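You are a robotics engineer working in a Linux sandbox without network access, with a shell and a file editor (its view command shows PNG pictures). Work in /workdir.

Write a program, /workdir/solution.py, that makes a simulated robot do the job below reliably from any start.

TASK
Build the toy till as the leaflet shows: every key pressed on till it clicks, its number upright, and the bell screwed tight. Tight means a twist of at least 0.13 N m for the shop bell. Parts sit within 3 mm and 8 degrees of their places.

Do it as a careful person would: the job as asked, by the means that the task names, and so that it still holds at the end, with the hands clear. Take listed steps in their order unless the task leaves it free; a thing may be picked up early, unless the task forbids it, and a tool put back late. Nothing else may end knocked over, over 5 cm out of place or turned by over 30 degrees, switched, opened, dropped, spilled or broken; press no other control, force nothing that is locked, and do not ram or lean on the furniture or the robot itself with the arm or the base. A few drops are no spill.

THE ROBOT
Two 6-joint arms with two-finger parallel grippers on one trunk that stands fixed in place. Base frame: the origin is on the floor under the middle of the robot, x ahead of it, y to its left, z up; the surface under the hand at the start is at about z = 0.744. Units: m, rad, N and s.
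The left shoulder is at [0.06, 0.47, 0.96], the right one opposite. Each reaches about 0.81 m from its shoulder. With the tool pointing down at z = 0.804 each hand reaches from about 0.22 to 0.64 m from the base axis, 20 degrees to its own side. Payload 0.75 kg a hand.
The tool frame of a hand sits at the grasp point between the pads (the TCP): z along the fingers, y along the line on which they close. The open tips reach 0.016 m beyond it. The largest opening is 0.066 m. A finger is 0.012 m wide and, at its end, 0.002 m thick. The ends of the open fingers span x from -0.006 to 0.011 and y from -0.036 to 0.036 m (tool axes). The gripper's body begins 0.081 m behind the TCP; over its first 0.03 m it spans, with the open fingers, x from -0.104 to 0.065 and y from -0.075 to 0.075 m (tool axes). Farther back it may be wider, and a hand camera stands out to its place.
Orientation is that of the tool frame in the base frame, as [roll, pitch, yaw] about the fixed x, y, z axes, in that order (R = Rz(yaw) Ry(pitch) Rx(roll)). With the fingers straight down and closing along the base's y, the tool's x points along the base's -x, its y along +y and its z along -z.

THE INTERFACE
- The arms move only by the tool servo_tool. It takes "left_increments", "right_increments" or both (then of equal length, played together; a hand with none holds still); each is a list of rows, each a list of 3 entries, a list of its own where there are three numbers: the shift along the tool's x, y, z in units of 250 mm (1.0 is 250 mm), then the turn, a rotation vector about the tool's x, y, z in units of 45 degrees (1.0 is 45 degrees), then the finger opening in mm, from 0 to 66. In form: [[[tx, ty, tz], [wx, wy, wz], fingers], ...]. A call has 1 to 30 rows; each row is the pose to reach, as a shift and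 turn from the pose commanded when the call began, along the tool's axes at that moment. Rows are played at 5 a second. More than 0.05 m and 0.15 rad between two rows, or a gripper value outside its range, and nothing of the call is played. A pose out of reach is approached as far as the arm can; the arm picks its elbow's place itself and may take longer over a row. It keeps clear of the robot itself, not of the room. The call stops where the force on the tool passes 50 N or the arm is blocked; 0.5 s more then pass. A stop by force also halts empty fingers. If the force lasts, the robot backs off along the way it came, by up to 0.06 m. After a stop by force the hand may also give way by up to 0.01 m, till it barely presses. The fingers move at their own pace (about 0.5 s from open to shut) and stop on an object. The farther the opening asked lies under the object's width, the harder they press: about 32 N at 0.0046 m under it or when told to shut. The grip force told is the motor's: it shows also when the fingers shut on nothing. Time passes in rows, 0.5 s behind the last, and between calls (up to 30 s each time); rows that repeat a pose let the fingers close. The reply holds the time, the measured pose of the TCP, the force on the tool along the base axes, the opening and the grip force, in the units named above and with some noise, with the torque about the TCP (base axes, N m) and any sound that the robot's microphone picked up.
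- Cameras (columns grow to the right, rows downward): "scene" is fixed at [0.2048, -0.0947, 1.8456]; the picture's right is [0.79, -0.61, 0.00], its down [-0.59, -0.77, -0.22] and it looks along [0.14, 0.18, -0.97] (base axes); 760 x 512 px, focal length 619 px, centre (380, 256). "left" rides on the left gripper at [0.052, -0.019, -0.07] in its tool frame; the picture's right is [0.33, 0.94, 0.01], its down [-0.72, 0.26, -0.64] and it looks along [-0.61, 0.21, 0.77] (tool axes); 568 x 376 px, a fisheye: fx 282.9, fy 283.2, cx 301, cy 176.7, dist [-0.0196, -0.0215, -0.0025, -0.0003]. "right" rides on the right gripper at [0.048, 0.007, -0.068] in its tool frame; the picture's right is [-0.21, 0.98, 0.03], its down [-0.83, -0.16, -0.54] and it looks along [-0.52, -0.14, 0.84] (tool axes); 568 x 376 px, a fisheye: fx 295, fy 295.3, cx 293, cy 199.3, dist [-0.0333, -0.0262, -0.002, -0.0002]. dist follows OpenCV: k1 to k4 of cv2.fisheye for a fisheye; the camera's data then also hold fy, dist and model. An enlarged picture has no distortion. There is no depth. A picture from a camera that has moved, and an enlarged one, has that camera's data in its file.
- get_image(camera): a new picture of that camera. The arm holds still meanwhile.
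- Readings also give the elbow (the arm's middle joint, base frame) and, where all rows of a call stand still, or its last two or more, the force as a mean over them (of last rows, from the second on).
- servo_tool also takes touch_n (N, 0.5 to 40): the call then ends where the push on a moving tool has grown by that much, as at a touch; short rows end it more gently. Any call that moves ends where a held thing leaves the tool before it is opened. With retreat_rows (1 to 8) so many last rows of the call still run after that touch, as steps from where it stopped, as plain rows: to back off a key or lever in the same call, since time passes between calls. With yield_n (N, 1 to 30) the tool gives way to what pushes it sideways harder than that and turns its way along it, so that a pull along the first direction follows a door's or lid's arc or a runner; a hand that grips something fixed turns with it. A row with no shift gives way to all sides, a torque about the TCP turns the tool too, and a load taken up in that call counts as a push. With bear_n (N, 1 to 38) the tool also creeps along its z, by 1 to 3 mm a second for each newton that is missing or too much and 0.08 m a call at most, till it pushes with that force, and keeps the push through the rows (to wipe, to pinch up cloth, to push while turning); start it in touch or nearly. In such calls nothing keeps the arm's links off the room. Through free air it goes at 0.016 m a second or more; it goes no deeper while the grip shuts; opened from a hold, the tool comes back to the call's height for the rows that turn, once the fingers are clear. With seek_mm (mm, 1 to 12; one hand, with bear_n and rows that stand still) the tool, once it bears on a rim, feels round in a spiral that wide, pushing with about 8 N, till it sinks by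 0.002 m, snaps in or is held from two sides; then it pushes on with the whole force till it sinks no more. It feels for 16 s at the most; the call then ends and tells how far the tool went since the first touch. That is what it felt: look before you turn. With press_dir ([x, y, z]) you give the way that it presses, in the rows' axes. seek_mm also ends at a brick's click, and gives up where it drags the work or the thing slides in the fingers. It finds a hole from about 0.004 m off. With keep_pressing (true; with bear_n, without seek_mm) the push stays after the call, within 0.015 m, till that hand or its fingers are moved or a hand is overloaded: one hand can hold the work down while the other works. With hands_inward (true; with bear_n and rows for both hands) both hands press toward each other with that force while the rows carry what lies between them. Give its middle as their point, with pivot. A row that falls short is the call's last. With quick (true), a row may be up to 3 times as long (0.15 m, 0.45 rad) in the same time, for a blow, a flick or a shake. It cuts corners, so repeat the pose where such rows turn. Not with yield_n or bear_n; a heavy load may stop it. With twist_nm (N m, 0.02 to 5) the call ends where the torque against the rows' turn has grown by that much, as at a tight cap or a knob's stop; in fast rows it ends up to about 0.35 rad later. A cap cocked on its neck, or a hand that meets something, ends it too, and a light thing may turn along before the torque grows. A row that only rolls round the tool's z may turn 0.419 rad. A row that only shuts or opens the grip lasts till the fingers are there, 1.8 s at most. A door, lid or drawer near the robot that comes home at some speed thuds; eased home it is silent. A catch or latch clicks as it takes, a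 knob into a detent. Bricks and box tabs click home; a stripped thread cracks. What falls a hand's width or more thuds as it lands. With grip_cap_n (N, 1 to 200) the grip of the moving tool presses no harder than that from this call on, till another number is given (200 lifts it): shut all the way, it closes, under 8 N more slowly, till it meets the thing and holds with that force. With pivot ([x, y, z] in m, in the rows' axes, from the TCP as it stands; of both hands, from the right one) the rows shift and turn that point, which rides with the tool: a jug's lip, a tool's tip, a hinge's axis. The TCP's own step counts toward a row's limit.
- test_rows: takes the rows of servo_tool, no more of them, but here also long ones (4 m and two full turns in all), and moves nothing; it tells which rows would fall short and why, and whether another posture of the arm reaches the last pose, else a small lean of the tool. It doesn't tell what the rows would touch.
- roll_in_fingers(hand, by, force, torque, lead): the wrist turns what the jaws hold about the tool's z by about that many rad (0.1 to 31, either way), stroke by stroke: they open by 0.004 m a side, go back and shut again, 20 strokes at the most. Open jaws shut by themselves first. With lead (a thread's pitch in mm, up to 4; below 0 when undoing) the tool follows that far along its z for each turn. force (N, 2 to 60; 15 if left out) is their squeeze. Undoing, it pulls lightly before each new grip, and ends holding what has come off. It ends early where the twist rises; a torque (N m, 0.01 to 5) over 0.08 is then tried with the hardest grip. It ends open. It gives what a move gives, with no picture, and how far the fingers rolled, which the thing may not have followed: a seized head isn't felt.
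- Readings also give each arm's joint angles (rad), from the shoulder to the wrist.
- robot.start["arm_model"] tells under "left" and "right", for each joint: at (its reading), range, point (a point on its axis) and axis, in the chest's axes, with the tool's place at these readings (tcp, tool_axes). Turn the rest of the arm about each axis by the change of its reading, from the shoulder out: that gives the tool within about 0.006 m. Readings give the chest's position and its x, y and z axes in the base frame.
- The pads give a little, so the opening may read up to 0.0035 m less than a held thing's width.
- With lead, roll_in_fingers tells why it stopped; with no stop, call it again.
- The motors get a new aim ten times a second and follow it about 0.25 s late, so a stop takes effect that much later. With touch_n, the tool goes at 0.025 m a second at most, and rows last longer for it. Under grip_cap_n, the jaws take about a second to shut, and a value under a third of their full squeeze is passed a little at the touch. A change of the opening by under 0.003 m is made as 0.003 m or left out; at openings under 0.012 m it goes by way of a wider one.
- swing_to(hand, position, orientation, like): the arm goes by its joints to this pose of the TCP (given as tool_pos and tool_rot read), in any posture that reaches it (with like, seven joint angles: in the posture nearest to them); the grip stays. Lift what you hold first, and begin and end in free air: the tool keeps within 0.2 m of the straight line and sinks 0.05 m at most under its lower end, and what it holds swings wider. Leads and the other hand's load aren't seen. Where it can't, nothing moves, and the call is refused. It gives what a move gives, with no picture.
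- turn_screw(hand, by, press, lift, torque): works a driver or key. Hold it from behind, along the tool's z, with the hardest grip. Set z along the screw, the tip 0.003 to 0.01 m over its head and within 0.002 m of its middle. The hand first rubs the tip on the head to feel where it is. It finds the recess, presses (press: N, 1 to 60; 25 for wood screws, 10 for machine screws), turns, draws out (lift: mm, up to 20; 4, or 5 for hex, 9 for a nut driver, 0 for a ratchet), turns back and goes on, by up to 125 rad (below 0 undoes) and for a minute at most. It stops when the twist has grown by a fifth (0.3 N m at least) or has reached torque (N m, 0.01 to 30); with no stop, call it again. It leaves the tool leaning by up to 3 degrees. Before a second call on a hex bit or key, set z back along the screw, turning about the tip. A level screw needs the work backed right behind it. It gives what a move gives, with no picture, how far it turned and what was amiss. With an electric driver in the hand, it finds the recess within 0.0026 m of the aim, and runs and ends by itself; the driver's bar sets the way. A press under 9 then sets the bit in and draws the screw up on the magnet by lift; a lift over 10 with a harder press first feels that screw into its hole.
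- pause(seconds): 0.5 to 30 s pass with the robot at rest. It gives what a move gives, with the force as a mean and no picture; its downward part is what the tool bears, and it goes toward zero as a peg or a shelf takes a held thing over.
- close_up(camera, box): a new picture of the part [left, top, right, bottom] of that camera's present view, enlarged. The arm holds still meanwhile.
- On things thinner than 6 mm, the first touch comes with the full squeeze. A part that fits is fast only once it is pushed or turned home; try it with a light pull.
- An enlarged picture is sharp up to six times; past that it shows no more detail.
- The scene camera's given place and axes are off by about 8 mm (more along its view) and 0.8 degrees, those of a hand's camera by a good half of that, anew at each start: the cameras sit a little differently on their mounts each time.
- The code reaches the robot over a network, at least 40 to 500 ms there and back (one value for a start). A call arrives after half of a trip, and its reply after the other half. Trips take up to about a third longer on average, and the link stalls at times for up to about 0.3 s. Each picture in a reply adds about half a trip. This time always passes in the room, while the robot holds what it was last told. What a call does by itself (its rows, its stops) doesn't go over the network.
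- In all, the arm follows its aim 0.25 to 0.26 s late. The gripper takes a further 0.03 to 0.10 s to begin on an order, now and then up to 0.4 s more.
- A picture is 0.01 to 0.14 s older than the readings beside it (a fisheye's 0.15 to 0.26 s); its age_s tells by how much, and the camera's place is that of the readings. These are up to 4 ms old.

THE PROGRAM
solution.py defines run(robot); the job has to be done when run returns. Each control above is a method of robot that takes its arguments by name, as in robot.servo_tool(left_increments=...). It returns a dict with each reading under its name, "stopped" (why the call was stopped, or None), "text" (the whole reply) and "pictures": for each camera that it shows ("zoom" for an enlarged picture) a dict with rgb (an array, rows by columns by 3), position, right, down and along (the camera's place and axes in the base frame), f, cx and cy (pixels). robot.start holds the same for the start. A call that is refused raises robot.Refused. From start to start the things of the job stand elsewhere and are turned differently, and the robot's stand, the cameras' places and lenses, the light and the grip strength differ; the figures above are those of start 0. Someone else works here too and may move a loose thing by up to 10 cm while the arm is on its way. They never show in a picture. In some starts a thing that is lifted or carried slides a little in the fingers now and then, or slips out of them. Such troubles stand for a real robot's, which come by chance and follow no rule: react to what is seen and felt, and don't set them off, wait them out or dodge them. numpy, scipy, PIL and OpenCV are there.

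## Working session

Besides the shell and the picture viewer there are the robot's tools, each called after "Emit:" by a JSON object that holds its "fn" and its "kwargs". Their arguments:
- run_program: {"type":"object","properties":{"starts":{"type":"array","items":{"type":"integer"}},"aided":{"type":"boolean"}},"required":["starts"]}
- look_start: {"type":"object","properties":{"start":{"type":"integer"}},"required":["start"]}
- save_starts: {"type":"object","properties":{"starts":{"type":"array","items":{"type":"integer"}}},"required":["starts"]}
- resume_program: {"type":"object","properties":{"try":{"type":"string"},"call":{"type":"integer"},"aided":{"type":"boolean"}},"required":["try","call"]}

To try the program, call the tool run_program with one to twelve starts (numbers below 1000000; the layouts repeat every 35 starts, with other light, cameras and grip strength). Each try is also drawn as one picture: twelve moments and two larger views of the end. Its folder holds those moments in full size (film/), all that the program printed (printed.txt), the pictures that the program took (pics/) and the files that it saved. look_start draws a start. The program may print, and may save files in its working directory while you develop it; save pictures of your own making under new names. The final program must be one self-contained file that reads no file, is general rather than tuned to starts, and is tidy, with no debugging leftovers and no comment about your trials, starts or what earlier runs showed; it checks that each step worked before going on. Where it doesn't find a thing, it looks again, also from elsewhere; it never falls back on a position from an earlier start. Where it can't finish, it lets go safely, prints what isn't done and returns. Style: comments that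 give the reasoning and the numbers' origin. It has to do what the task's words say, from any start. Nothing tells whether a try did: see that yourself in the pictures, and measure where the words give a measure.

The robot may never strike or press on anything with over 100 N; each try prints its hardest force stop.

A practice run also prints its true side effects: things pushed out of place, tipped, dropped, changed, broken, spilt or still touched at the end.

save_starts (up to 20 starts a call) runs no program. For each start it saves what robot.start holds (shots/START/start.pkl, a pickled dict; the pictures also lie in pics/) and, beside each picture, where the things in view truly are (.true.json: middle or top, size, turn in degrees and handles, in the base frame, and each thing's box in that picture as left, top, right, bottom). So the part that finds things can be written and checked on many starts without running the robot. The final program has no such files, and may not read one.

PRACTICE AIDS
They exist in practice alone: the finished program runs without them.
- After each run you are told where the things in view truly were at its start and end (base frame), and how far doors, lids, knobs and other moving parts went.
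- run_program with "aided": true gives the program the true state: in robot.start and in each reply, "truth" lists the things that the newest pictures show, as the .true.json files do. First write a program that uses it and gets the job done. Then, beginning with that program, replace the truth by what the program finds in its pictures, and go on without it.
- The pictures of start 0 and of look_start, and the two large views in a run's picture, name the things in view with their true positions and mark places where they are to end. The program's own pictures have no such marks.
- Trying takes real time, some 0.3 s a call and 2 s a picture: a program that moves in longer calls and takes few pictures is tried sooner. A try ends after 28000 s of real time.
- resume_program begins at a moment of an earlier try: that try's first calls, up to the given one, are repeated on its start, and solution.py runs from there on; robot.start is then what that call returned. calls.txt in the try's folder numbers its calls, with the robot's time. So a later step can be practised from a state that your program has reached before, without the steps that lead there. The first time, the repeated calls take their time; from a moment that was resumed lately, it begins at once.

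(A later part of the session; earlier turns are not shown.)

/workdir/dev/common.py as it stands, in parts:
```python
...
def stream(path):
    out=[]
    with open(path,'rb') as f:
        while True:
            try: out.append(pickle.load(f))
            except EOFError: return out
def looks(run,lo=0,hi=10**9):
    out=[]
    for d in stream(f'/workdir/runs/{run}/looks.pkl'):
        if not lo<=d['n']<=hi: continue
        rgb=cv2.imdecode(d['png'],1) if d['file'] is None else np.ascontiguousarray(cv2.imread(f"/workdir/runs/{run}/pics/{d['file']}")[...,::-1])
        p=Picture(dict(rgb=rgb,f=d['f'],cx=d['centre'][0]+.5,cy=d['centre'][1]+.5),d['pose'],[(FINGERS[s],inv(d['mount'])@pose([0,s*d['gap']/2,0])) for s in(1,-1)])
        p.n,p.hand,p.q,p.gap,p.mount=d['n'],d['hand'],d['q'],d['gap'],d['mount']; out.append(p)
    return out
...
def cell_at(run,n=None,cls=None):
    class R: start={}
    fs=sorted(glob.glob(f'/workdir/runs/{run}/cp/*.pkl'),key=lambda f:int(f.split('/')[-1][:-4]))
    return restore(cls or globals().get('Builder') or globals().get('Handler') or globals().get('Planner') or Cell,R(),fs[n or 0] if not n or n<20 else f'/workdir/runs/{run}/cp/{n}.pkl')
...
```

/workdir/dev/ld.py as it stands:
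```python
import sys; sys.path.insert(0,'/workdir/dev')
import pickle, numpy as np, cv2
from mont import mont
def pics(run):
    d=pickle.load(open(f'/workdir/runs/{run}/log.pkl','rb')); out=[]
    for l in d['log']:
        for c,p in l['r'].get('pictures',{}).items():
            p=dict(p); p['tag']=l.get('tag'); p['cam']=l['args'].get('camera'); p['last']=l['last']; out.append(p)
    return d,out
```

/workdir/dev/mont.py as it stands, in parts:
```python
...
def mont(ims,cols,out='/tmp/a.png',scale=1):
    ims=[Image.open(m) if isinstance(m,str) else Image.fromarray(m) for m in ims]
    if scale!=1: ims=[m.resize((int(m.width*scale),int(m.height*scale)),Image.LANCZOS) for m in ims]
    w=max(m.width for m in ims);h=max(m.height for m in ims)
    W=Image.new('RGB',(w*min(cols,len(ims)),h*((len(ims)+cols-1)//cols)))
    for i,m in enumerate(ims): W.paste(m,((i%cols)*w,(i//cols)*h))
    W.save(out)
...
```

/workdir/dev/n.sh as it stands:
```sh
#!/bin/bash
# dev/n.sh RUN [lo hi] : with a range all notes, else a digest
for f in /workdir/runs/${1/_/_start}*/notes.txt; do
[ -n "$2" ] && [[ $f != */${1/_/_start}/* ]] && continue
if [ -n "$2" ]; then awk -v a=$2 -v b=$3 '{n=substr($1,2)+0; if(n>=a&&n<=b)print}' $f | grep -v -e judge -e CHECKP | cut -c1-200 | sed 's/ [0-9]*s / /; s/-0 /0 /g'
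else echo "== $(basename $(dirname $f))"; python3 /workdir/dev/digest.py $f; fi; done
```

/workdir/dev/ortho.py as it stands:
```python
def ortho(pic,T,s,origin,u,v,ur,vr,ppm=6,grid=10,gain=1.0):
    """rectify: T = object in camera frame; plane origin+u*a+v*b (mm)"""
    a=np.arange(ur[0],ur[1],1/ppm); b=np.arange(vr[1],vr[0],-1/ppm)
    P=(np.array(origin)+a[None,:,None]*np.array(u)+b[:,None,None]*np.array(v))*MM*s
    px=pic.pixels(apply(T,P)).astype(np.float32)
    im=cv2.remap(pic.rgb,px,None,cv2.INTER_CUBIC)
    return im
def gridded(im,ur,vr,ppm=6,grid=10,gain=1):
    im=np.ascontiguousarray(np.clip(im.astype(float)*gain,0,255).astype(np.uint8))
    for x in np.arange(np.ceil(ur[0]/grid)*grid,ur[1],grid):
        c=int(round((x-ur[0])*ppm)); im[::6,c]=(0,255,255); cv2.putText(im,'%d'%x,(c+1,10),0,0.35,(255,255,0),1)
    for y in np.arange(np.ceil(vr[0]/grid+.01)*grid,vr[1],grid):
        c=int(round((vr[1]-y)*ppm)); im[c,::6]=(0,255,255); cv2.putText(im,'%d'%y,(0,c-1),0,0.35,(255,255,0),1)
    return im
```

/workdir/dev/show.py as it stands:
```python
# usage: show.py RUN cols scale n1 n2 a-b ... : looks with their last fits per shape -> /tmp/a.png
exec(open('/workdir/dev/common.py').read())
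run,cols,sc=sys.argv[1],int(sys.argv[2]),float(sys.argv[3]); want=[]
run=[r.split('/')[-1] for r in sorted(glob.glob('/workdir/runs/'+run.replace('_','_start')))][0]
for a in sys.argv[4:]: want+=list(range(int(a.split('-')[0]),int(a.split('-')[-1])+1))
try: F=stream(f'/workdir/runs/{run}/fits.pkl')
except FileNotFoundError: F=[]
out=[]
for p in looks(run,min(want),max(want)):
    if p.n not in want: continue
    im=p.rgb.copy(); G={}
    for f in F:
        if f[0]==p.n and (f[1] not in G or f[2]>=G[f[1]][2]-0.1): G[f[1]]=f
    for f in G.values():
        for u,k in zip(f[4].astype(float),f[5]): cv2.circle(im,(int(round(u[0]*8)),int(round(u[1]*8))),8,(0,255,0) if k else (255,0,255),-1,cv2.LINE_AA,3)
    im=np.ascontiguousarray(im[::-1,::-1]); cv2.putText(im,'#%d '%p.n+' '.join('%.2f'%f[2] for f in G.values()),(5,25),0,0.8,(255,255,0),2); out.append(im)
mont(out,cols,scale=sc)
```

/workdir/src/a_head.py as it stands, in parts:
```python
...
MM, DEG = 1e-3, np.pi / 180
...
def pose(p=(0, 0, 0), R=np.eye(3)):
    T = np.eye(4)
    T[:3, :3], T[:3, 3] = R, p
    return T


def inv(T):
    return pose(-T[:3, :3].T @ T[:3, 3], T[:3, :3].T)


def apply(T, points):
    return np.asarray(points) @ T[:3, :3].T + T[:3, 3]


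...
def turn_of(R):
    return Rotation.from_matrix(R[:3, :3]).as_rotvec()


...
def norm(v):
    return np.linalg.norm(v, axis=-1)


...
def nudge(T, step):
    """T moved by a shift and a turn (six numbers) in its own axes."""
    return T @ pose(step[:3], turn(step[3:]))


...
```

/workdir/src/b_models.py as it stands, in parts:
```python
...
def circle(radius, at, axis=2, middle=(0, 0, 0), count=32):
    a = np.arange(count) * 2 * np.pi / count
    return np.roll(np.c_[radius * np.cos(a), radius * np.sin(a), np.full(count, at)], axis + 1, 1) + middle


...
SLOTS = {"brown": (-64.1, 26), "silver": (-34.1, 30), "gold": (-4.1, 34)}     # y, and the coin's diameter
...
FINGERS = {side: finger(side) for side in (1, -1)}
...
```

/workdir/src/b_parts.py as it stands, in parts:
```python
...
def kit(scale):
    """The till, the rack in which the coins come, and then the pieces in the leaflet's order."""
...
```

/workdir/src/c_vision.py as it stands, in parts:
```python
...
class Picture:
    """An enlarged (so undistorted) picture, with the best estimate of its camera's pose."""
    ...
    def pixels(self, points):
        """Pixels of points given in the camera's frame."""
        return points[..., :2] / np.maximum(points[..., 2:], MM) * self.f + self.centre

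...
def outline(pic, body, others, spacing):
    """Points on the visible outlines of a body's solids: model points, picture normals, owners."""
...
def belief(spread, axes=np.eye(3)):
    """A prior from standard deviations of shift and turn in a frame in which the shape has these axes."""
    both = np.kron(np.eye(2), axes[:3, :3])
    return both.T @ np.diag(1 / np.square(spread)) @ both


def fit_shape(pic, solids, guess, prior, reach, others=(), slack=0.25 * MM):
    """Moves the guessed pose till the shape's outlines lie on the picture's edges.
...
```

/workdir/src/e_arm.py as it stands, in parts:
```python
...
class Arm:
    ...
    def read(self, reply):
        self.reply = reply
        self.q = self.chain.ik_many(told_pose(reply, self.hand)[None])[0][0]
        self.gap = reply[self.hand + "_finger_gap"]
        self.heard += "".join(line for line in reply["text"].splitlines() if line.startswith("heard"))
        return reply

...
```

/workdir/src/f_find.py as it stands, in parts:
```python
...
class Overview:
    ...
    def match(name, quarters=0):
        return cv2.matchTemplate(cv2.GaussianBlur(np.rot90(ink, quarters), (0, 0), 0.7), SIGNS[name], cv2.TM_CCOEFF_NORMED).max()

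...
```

View /tmp/a.png

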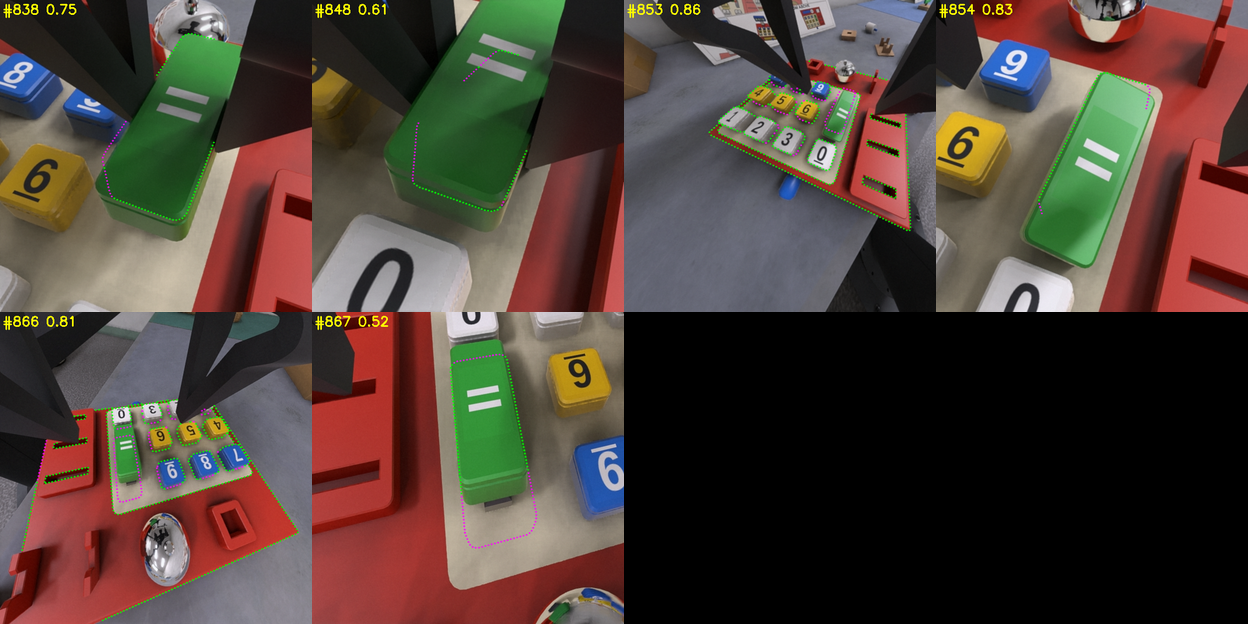

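```bash
cd /workdir && cat src/c_vision.py; dev/n.sh 036_95 660 730 | cut -c1-90 | grep -v "steer\|see_till"
```

```text
# ---------------------------------------------------------------- fitting shapes to pictures

class Picture:
    """An enlarged (so undistorted) picture, with the best estimate of its camera's pose."""

    def __init__(self, data, camera_pose, fingers=()):
        self.rgb, self.pose, self.fingers = data["rgb"], camera_pose, list(fingers)
        self.f, self.centre = data["f"], np.array([data["cx"], data["cy"]]) - 0.5
        self.size = np.array(self.rgb.shape[1::-1])
        # In logarithms, light and colour cast drop out of the step across an edge.
        self.log = np.log(cv2.GaussianBlur(self.rgb.astype(np.float32), (0, 0), 0.7) + 12)
        self.blurs = {}

    def blurred(self, sigma):
        if sigma not in self.blurs:
            self.blurs[sigma] = cv2.GaussianBlur(self.log, (0, 0), sigma)
        return self.blurs[sigma]

    def forget(self):
        """Drops the image and keeps its geometry."""
        self.rgb = self.log = self.blurs = None

    def pixels(self, points):
        """Pixels of points given in the camera's frame."""
        return points[..., :2] / np.maximum(points[..., 2:], MM) * self.f + self.centre

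    def rays(self, pixels):
        flat = (pixels - self.centre) / self.f
        return np.concatenate([flat, np.ones_like(flat[..., :1])], -1)

    def inside(self, pixels, margin=0):
        return np.all((pixels >= margin) & (pixels <= self.size - 1 - margin), -1)


def sample(image, pixels):
    flat = pixels.reshape(pixels.shape[0], -1, 2).astype(np.float32)
    out = cv2.remap(image, flat, None, cv2.INTER_LINEAR, borderMode=cv2.BORDER_REPLICATE)
    return out.reshape(pixels.shape[:-1] + image.shape[2:])


def first_hits(rays, bodies):
    """Depth and number of the first solid on each camera ray; bodies are (solids, pose)."""
    depth, which, count = np.full(len(rays), np.inf), np.full(len(rays), -1), 0
    for solids, T in bodies:
        origin, ways = inv(T)[:3, 3], rays @ T[:3, :3]
        along = unit(ways)
        for solid in solids:
            to = solid.middle - origin
            near = np.flatnonzero(to @ to - (along @ to) ** 2 < solid.radius ** 2)
            if len(near):
                rate = ways[near] @ solid.planes[:, :3].T + 1e-15
                t = -(solid.planes[:, :3] @ origin + solid.planes[:, 3]) / rate
                enter, leave = np.where(rate < 0, t, 0).max(1), np.where(rate > 0, t, np.inf).min(1)
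                hit = (enter < leave) & (enter < depth[near])
                depth[near[hit]], which[near[hit]] = enter[hit], count
            count += 1
    return depth, which


def before_camera(points, T):
    """The corners of a convex solid at pose T, cut off 1 cm before the camera."""
    depth = apply(T, points)[:, 2] - 0.01
    front, back = depth > 0, depth <= 0
    share = depth[front, None] / (depth[front, None] - depth[back])
    cuts = points[front, None] + share[..., None] * (points[back] - points[front, None])
    return np.vstack([points[front], cuts.reshape(-1, 3)])


def outline(pic, body, others, spacing):
    """Points on the visible outlines of a body's solids: model points, picture normals, owners."""
    solids, T = body
    points, normals, owners = [np.zeros((0, 3))], [np.zeros((0, 2))], [np.zeros(0, int)]
    for k, solid in enumerate(solids):
        model = before_camera(solid.points, T)
        if solid.look is None or len(model) < 4:
            continue
        corners = apply(T, model)
        px = pic.pixels(corners)
        a = cv2.convexHull(px.astype(np.float32), returnPoints=False)[:, 0]
        b = np.roll(a, -1)
        length = norm(px[b] - px[a]) + 1e-9
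        ends = np.cumsum(length)
        at = np.arange(spacing / 2, min(ends[-1], 4000 * spacing), spacing)
        side = np.searchsorted(ends, at)
        a, b, share = a[side], b[side], 1 - (ends[side] - at) / length[side]
        share = share * corners[a, 2] / (share * corners[a, 2] + (1 - share) * corners[b, 2])
        points.append(model[a] + share[:, None] * (model[b] - model[a]))
        normals.append((px[b] - px[a])[:, ::-1] * [1, -1] / length[side, None])
        owners.append(np.full(len(at), k))
    points, normals, owners = np.vstack(points), np.vstack(normals), np.concatenate(owners)
    keep = pic.inside(pic.pixels(apply(T, points)), 4)
    points, normals, owners = points[keep], normals[keep], owners[keep]
    seen = apply(T, points)
    px, n = pic.pixels(seen), len(points)
    bodies = [body] + list(others)
    depth, which = first_hits(pic.rays(np.vstack([px - 1.5 * normals, px + 3 * normals])), bodies)
    looks = np.array([s.look or "" for b in bodies for s in b[0]] + ["behind"])
    # An edge counts where its own colour lies inside, and outside another one that is no nearer.
    keep = (looks[which[:n]] == looks[owners]) & (looks[which[n:]] != looks[owners])
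    keep &= depth[n:] > seen[:, 2] * (1 - 12 / pic.f) - MM
    keep &= np.array([s.edges for s in solids])[owners]
    return points[keep], normals[keep], owners[keep]


def edge_strength(step, weights):
    """How well colour steps (inside less outside) suit each point's look; 1 is a clear edge."""
    shape = (len(weights),) + (1,) * (step.ndim - 2)
    signed = np.sum(step * weights[:, :3].reshape(*shape, 3), -1)
    return signed + weights[:, 3].reshape(shape) * norm(step)


def best_shift(pic, px, normals, weights, reach):
    """The shift of the whole outline, up to reach pixels, that puts it on the clearest edges."""
    some = slice(None, None, max(1, len(px) // 160))
    px, normals, weights = px[some], normals[some], weights[some]
    grain = max(reach / 14, 1.5)
    log = pic.blurred(0.75 * 1.5 ** round(np.log(grain / 1.5) / np.log(1.5)))
    line = np.arange(-round(reach / grain), round(reach / grain) + 1) * grain
    shifts = np.stack(np.meshgrid(line, line), -1).reshape(-1, 2)
    at, side = px[:, None] + shifts, grain * normals[:, None]
    strength = edge_strength(sample(log, at - side) - sample(log, at + side), weights)
    score = np.mean(np.clip(strength, -0.5, 1.5) * pic.inside(at), 0)
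    score *= 1 - 0.15 * (norm(shifts) / reach) ** 2
    return shifts[score.argmax()], grain, score.max()


def edge_peaks(pic, px, normals, weights, reach):
    """Offsets and strengths of the edges met along each normal, within reach pixels."""
    line = np.arange(-reach - 3, reach + 4)
    at = px[:, None] + line[:, None] * normals[:, None]
    along = normals[:, None, ::-1] * [-1, 1]
    profile = sum(sample(pic.log, at + k * along) for k in (-1.5, 0, 1.5)) / 3
    step = (profile[:, :-4] + profile[:, 1:-3] - profile[:, 3:-1] - profile[:, 4:]) / 2
    strength = edge_strength(step, weights)
    a, b, c = strength[:, :-2], strength[:, 1:-1], strength[:, 2:]
    peak = (b >= a) & (b > c) & (b > 0.35) & pic.inside(at[:, 3:-3], 2)
    offsets = line[3:-3] + np.clip(0.5 * (a - c) / np.minimum(a - 2 * b + c, -1e-9), -0.5, 0.5)
    return offsets, np.where(peak, np.minimum(b, 1.5), 0)


class Fit:
    """A shape's pose in the camera's frame, the share of its outline found, and how sure the pose is."""

    def __init__(self, T, share=0.0, information=np.zeros((6, 6)), found=None):
        self.T, self.share, self.information, self.found = T, share, information, found


def belief(spread, axes=np.eye(3)):
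    """A prior from standard deviations of shift and turn in a frame in which the shape has these axes."""
    both = np.kron(np.eye(2), axes[:3, :3])
    return both.T @ np.diag(1 / np.square(spread)) @ both


def fit_shape(pic, solids, guess, prior, reach, others=(), slack=0.25 * MM):
    """Moves the guessed pose till the shape's outlines lie on the picture's edges.

    prior: how sure the guess is (inverse covariance of shift and turn in the shape's axes);
    reach: how far off the guess may be, across the view; others: bodies that may hide it.
    """
    T = guess
    spacing = np.clip(len(outline(pic, (solids, T), others, 6)[0]) / 6, 2, 6)          # in pixels; closer on a small outline
    points, normals, owners = outline(pic, (solids, T), others, spacing)
    if len(points) < 12:
        return Fit(guess)
    looks = np.array([LOOKS.get(s.look, (0, 0, 0, 0)) for s in solids])
    seen = apply(T, points)
    per_m = pic.f / np.median(seen[:, 2])
    fine = max(slack * per_m, 0.7)
    shift, grain, _ = best_shift(pic, pic.pixels(seen), normals, looks[owners], reach * per_m)
    T = shifted(T, np.r_[shift / per_m, 0])
    wide = max(2.5 * grain, 4 * fine)
    for widths in ([wide, wide, wide * 0.7], np.geomspace(wide * 0.6, 1.5 * fine, 4), [1.5 * fine, fine, fine]):
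        points, normals, owners = outline(pic, (solids, T), others, spacing)
        if len(points) < 12:
            return Fit(guess)
        start = pic.pixels(apply(T, points))
        offsets, strengths = edge_peaks(pic, start, normals, looks[owners], int(2.5 * widths[0]) + 1)
        rows = np.arange(len(points))
        for width in widths:
            seen = apply(T, points)
            misses = offsets - np.sum((pic.pixels(seen) - start) * normals, 1)[:, None]
            merit = strengths * np.exp(-0.5 * (misses / (1.5 * width)) ** 2)
            best = merit.argmax(1)
            miss, weight = misses[rows, best], np.minimum(merit[rows, best], 1)
            slope = np.c_[normals, -np.sum(normals * seen[:, :2], 1) / seen[:, 2]] * pic.f / seen[:, 2:]
            slope = slope @ T[:3, :3]
            J = np.c_[slope, np.cross(points, slope)]
            # Neighbouring points err alike, so about four of them count as one reading.
            Jw = J * (weight / (4 * width * fine))[:, None]
            information = Jw.T @ J
            T = nudge(T, np.linalg.solve(information + prior, Jw.T @ miss + prior @ step_to(T, guess)))
    good = (strengths[rows, best] > 0) & (np.abs(miss) < 2 * fine)
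    found = points, normals, owners, start + offsets[rows, best, None] * normals, good
    return Fit(T, good.mean(), information, found)
#660 see_again 5 0.97 [2.4 -1.6 0 0 0 -3.5]
#663 grip 5 21.7 22.5 33.4
#665 see_held 5 0.95 21.7 [-2 0 0.06 -0.03 188 0]
#669 see_held 5 0.91 21.7 [-0.04 0 0.12 -0.03 -0.09 0.01]
#672 slide_in 5 2 <-0.4 3.8 12.7 y-0.2 t1.1>
#675 see_held 5 0.92 21.7 [0.13 0 -0.17 -0.02 -0.14 -0.01]
#681 slide_in 5 2 <-0.2 3.7 12.7 y-0.2 t1.1>
#684 see_held 5 0.94 21.7 [0.33 -0.01 -0.93 -0.05 -1 0.01]
#689 slide_in 5 2 <2.4 0.6 6.0 y0.2 t0.3>
#690 slide_in 5 8 <2.0 0.9 5.6 y0.1 t0.3>
#693 see_held 5 0.83 21.7 [2.3 -0.01 -1.1 -0.03 -201 -0.01]
#697 slide_in 5 2 <-3.8 2.7 13.5 y-0.1 t1.3>
#700 see_held 5 0.75 21.7 [-0.76 0.01 2.2 0 0.16 0.01]
#703 slide_in 5 2 <-0.3 0.0 1.6 y0.2 t0.1>
#704   REPLY servo_tool [heard: snap]
#704 slide_in 5 10 <0.1 -0.2 0.5 y-0.1 t0.2>
#710 proud 5 0.92 <0.1 -0.1 0.1 y-0.1 t0.0>
#710 plan 6 left 0.23 1.4 <333.0 381.3 760.3 y51.6 t180.0> None
#714 see_again 6 0.95 [0.47 -0.01 0 0 0 3.9]
#717 grip 6 21.7 22.5 33
#719 see_held 6 0.89 21.7 [-3 0 0.29 -0.05 358 0.01]
#724 see_held 6 0.87 21.7 [-0.05 0 0.44 -0.06 0.31 0]
#727 slide_in 6 2 <1.1 3.9 13.6 y-0.1 t1.3>
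#730 see_held 6 0.85 21.7 [0.12 0 -0.12 -0.05 0.18 -0]
```

```bash
cd /workdir && OMP_NUM_THREADS=1 python3 dev/show.py 036_95 4 0.55 665 700 719 724; cp /tmp/a.png /tmp/1.png; dev/n.sh 036_68 1 1000 | grep "see_held 5\|slide_in 5" | cut -c1-80; grep -n -A14 "^LOOKS" src/*.py
```

```text
#553 see_held 5 0.84 19 [0.44 0 0.76 -0.01 -0.62 -0.01]
#559 see_held 5 0.96 19 [0.05 0 -0.11 -0.01 -0.42 -0]
#562 slide_in 5 2 <-2.8 3.2 9.5 y0.1 t1.1>
#565 see_held 5 0.97 19 [0.02 0 -0.03 -0.01 -0.4 -0.01]
#572 slide_in 5 2 <-3.5 4.0 10.0 y0.5 t1.3>
#575 see_held 5 0.97 19 [0.01 0 -0.01 0 -0.47 -0.01]
#579 slide_in 5 2 <-2.8 3.7 9.3 y0.5 t1.2>
#582 see_held 5 0.96 19 [-0.04 0 0.07 -0.01 -0.4 -0.01]
#585 slide_in 5 2 <-7.0 6.3 9.8 y0.3 t1.7>
#588 see_held 5 0.96 19 [0.08 0 -0.11 0 -0.55 -0.02]
#592 slide_in 5 2 <-0.6 0.4 1.2 y-0.1 t0.2>
#593 slide_in 5 10 <-0.3 -0.1 -0.2 y0.3 t0.0>
src/b_models.py:7:LOOKS = {
src/b_models.py-8-    "red": (2, -2, 0, 0), "cream": (-2, 2, 0, 0), "dark": (-2.5, 0, 0, 0), "shade": (-2, -2, 0, 0),
src/b_models.py-9-    "blue": (-2, 0, 2, 0), "yellow": (0, 2, -2, 0), "green": (-2.5, 2.5, 0, 0), "wood": (3, 0, -3, 0),
src/b_models.py-10-    "brown": (0, 0, 0, 3), "grey": (0, 0, 0, 7), "chrome": (0, 0, 0, 10),
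src/b_models.py-11-}
src/b_models.py-12-
src/b_models.py-13-
src/b_models.py-14-class Solid:
src/b_models.py-15-    """A convex piece of a shape, from points in mm. Without a look it only hides or is in the way."""
src/b_models.py-16-
src/b_models.py-17-    def __init__(self, look, *rings, edges=True):
src/b_models.py-18-        self.look, self.edges, self.points = look, edges, np.vstack(rings) * MM
src/b_models.py-19-        self.planes = np.unique(ConvexHull(self.points).equations.round(7), axis=0)
src/b_models.py-20-        self.middle = (self.points.min(0) + self.points.max(0)) / 2
src/b_models.py-21-        self.radius = norm(self.points - self.middle).max()
```

View /tmp/a.png

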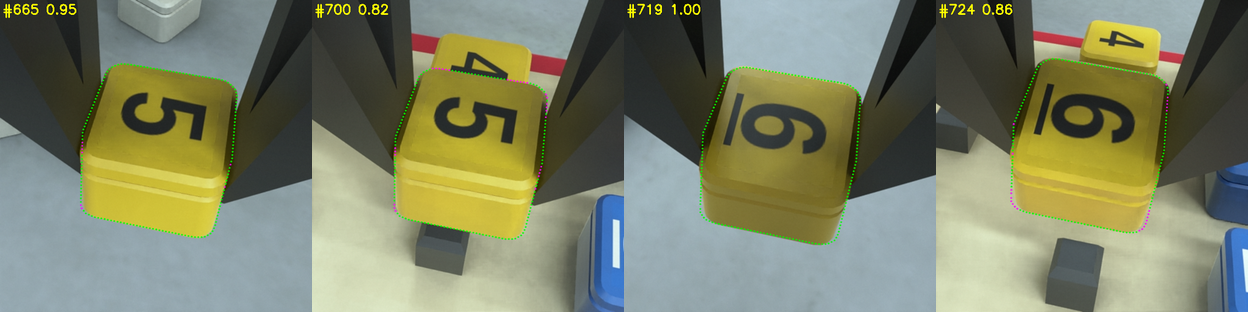

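```bash
cd /workdir && cat > dev/heldset.py <<'E'
# builds /tmp/held.pkl: every see_held with its prior and result
exec(open('/workdir/dev/common.py').read())
import re
out=[]
for d in sorted(glob.glob('/workdir/runs/03[1256789]_*')+glob.glob('/workdir/runs/04*_*')):
    r=d.split('/')[-1]
    if not glob.glob(d+'/cp/*.pkl') or not glob.glob(d+'/fits.pkl'): continue
    L=open(d+'/notes.txt').read().split('\n'); scale=cell_at(r).scale
    F={}
    for f in stream(d+'/fits.pkl'): F.setdefault(f[0],[]).append(f[2:4])
    K={k['n']:k for k in stream(d+'/looks.pkl')}
    stage=0
    for l in L:
        if ' grip ' in l: stage=0
        if ' slide_in ' in l: stage=max(stage,10)
        m=re.match(r'#(\d+) \S+ see_held (\S+) (\S+) (\S+) \[(.*)\]',l)
        if not m: continue
        n,name,share=int(m[1]),m[2],float(m[3]); step=np.array(m[5].split(),float)/1e3
        if n not in F or K[n]['file'] is None: continue
        c=[f for f in F[n] if abs(f[0]-share)<0.0051]
        if not c: continue
        new=K[n]['mount']@c[-1][1]; old=inv(nudge(np.eye(4),step))@new
        out.append(dict(run=r,n=n,name=name,share=share,step=step,new=new,old=old,scale=scale,stage=stage,look=K[n])); stage+=1
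pickle.dump(out,open('/tmp/held.pkl','wb')); print(len(out))
for o in out:
    if o['name']!='drawer' and (abs(o['step'][4])>0.06 or norm(o['step'][:3])>6e-3 or o['share']<0.7): print(o['run'][1:4]+o['run'][9:],o['n'],o['name'],'s%d'%o['stage'],o['share'],(o['step'][[0,2,4]]*1e3).round(0),end='; ')
E
OMP_NUM_THREADS=1 python3 dev/heldset.py
```

```text
1604
31_72 654 5 s1 0.68 [-0.  0.  1.]; 31_73 280 7 s6 0.94 [   7.   -5. -569.]; 31_73 326 total s0 0.68 [-1.  2.  3.]; 32_79 1198 6 s1 0.69 [ 0. -0.  1.]; 32_81 777 total s1 0.57 [ 0. -0. -0.]; 32_84 780 total s1 0.61 [ 0. -0.  1.]; 35_92 712 7 s1 0.95 [   1.   -0. -116.]; 35_94 234 2 s0 0.86 [-14.   8. 869.]; 36_113 838 total s1 0.86 [-6.  7.  2.]; 36_113 848 total s10 0.46 [-7. -7.  0.]; 36_95 281 4 s0 0.89 [-1.  0. 96.]; 36_95 665 5 s0 0.95 [ -2.   0. 188.]; 36_95 693 5 s12 0.83 [   2.   -1. -201.]; 36_95 719 6 s0 0.89 [ -3.   0. 358.]; 36_95 810 6 s0 0.9 [  1.  -0. -62.]; 
```

```bash
cd /workdir && cat > dev/heldlib.py <<'E'
exec(open('/workdir/dev/common.py').read())
H=pickle.load(open('/tmp/held.pkl','rb')); KITS={}
def load(o):
    d=o['look']; rgb=np.ascontiguousarray(cv2.imread(f"/workdir/runs/{o['run']}/pics/{d['file']}")[...,::-1])
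    p=Picture(dict(rgb=rgb,f=d['f'],cx=d['centre'][0]+.5,cy=d['centre'][1]+.5),d['pose'],[(FINGERS[s],inv(d['mount'])@pose([0,s*d['gap']/2,0])) for s in(1,-1)])
    if o['scale'] not in KITS: KITS[o['scale']]=kit(o['scale'])
    return p,KITS[o['scale']][o['name']],d['mount']
def get(r,n): return next(o for o in H if o['run'].endswith('start%d'%r) and o['n']==n)
def drawn(o,*Ts):
    p,part,mount=load(o); im=p.rgb.copy()
    for T,col in zip(Ts,[(0,255,0),(255,0,255),(0,255,255)]):
        pts=outline(p,(part.solids,inv(mount)@T),p.fingers,6)[0]
        for u in p.pixels(apply(inv(mount)@T,pts)): cv2.circle(im,(int(u[0]*8),int(u[1]*8)),8,col,-1,cv2.LINE_AA,3)
    im=np.ascontiguousarray(im[::-1,::-1]); cv2.putText(im,'%s #%d'%(o['run'][9:],o['n']),(5,25),0,0.8,(255,255,0),2); return im
E
cat > /tmp/p.py <<'E'
exec(open('/workdir/dev/heldlib.py').read())
mont([drawn(o,o['old'],o['new']) for o in [get(73,280),get(92,712),get(94,234),get(113,838),get(95,665),get(95,719),get(81,777),get(72,654)]],4,scale=0.6)
E
OMP_NUM_THREADS=1 python3 /tmp/p.py
```

```text
(no output)
```

View /tmp/a.png

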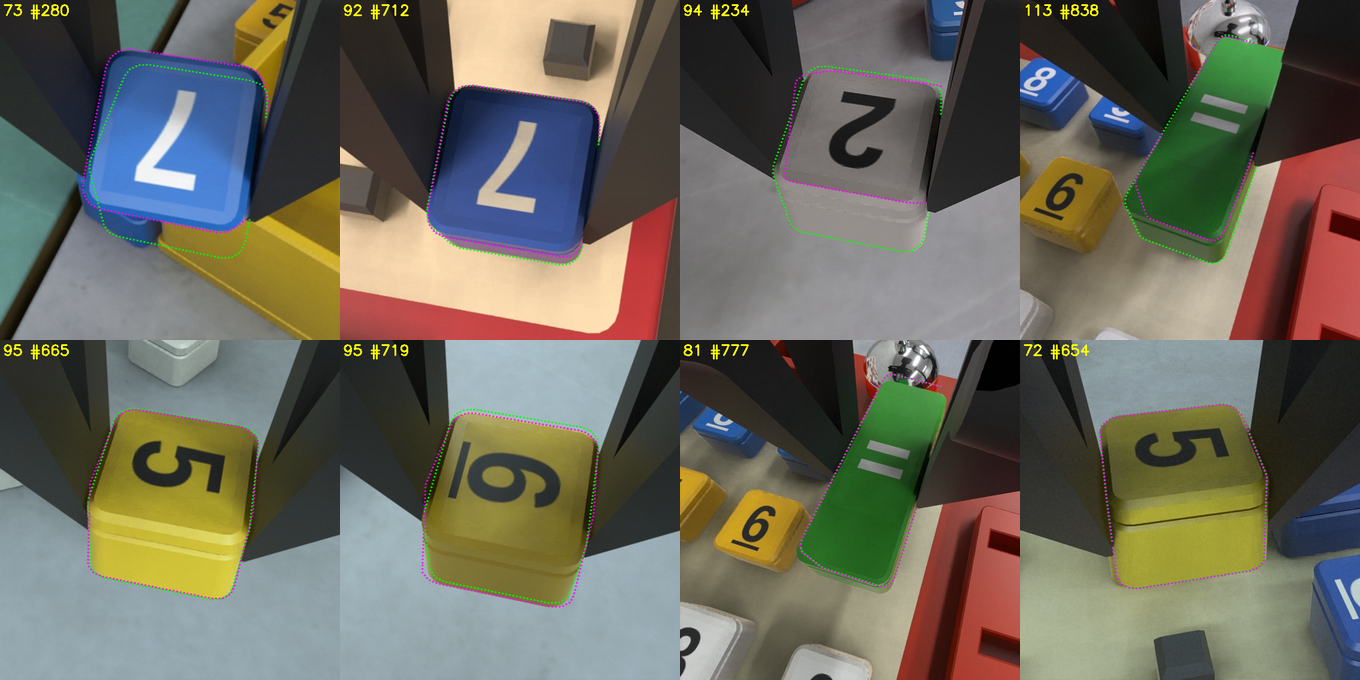

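```bash
cd /workdir && cat > /tmp/p.py <<'E'
exec(open('/workdir/dev/heldlib.py').read())
half=int(sys.argv[1]); R=[]
runs=sorted({o['run'] for o in H})[half::2]
for i,o in enumerate(H):
    if o['run'] not in runs or o['name']=='drawer' or o['stage']>1: continue
    if o['stage']==0: base=o['old']
    p,part,mount=load(o); res={}
    for v,(y,sk) in dict(A=(.02,.0005),B=(.3,.0005),C=(.3,.01)).items():
        prior=belief([4*MM,y*MM,2*MM,sk,.003,sk],base)
        rough=fit_shape(p,part.solids,inv(mount)@base,prior,4*MM,p.fingers,4*MM/14)
        f=fit_shape(p,part.solids,rough.T,prior,MM,p.fingers,0.2*MM)
        l=fit_shape(p,part.solids,f.T,belief([1e-5]*6),0.1*MM,p.fingers,0.5*MM)
        res[v]=np.r_[f.share,l.share,(mount@f.T-base)[:3,3]*1e3,turn_of(mount@f.T@inv(base))*1e3]
    R.append((i,res))
pickle.dump(R,open('/tmp/r%d.pkl'%half,'wb'))
E
export OMP_NUM_THREADS=1; time (python3 /tmp/p.py 0 & python3 /tmp/p.py 1; wait)
cat > /tmp/q.py <<'E'
exec(open('/workdir/dev/heldlib.py').read())
np.set_printoptions(precision=2)
R=dict(pickle.load(open('/tmp/r0.pkl','rb'))+pickle.load(open('/tmp/r1.pkl','rb')))
kind=lambda n:'blue' if n in '789' else 'yellow' if n in '456' else 'grey' if n in '0123' else 'coin' if n in SLOTS else n
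for k in 'blue yellow grey total coin roll post display'.split():
  for v in 'ABC':
    I=[i for i in R if kind(H[i]['name'])==k]; A=np.array([R[i][v] for i in I])
    D=np.array([R[i][v]-R[i-1][v] for i in I if H[i]['stage']==1 and i-1 in R])
    print(k,v,len(I),np.percentile(A[:,0],[0,2,10,50]),np.percentile(A[:,1],[0,2,10]),'d',np.percentile(np.abs(D[:,2:5]),90,0),'sd',A[:,[3,5,7]].std(0))
E
python3 /tmp/q.py
```

```text
blue A 272 [0.23 0.7  0.84 0.97] [0.58 0.84 0.94] d [0.3  0.01 0.53] sd [0.01 0.02 0.03]
blue B 272 [0.32 0.74 0.84 0.97] [0.63 0.85 0.94] d [0.32 0.17 0.88] sd [0.21 0.02 0.02]
blue C 272 [0.36 0.74 0.84 0.98] [0.7  0.86 0.94] d [0.32 0.16 0.86] sd [0.2  6.57 4.72]
yellow A 278 [0.67 0.75 0.81 0.97] [0.77 0.83 0.92] d [0.23 0.01 0.58] sd [0.01 0.02 0.03]
yellow B 278 [0.68 0.76 0.82 0.97] [0.77 0.83 0.92] d [0.3  0.15 0.73] sd [0.15 0.02 0.03]
yellow C 278 [0.67 0.77 0.82 0.98] [0.77 0.83 0.92] d [0.29 0.14 0.73] sd [0.14 6.08 5.52]
grey A 366 [0.42 0.82 0.94 0.99] [0.71 0.89 0.97] d [0.43 0.01 1.11] sd [0.01 0.03 0.03]
grey B 366 [0.48 0.83 0.94 0.99] [0.71 0.9  0.97] d [0.45 0.15 1.13] sd [0.14 0.02 0.03]
grey C 366 [0.65 0.84 0.94 0.99] [0.72 0.89 0.97] d [0.42 0.14 1.04] sd [0.14 5.37 5.56]
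total A 98 [0.55 0.58 0.81 0.96] [0.62 0.74 0.87] d [0.3  0.01 0.49] sd [0.01 0.08 0.17]
total B 98 [0.6  0.75 0.84 0.97] [0.63 0.8  0.92] d [0.17 0.15 0.35] sd [0.26 0.08 0.14]
total C 98 [0.6  0.75 0.85 0.98] [0.63 0.8  0.93] d [0.25 0.25 0.49] sd [ 0.26 10.35  4.32]
coin A 132 [0.66 0.84 0.91 0.99] [0.86 0.99 1.  ] d [1.02 0.01 3.13] sd [0.01 0.08 0.04]
coin B 132 [0.84 0.89 0.95 0.99] [0.88 0.99 1.  ] d [0.91 0.33 2.83] sd [0.26 0.07 0.03]
coin C 132 [0.68 0.92 0.97 1.  ] [0.9  0.98 1.  ] d [0.49 0.28 1.69] sd [ 0.2  11.94  8.61]
roll A 64 [0.87 0.89 0.94 0.99] [0.91 0.95 0.97] d [0.14 0.02 0.35] sd [0.03 0.05 0.27]
roll B 64 [0.9  0.94 0.96 0.99] [0.91 0.95 0.97] d [0.19 0.1  0.53] sd [0.12 0.02 0.18]
roll C 64 [0.9  0.94 0.96 0.99] [0.91 0.94 0.97] d [0.17 0.08 0.35] sd [0.1  2.04 4.2 ]
post A 48 [0.81 0.82 0.87 0.96] [0.95 0.95 0.97] d [0.21 0.02 0.95] sd [0.02 0.28 0.11]
post B 48 [0.85 0.89 0.91 0.97] [0.96 0.97 0.97] d [0.28 0.13 0.99] sd [0.14 0.23 0.1 ]
post C 48 [0.9  0.92 0.95 0.97] [0.96 0.96 0.98] d [0.22 0.15 0.8 ] sd [0.13 7.74 6.15]
display A 50 [0.31 0.35 0.61 0.9 ] [0.48 0.54 0.8 ] d [0.18 0.03 2.75] sd [0.02 0.24 0.41]
display B 50 [0.44 0.51 0.69 0.91] [0.71 0.82 0.84] d [0.27 0.29 1.73] sd [0.34 0.17 0.31]
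display C 50 [0.66 0.75 0.78 0.94] [0.74 0.82 0.84] d [0.41 0.37 1.8 ] sd [ 0.17 16.67  6.05]
real	1m23.375s
user	2m37.627s
sys	0m0.671s
```

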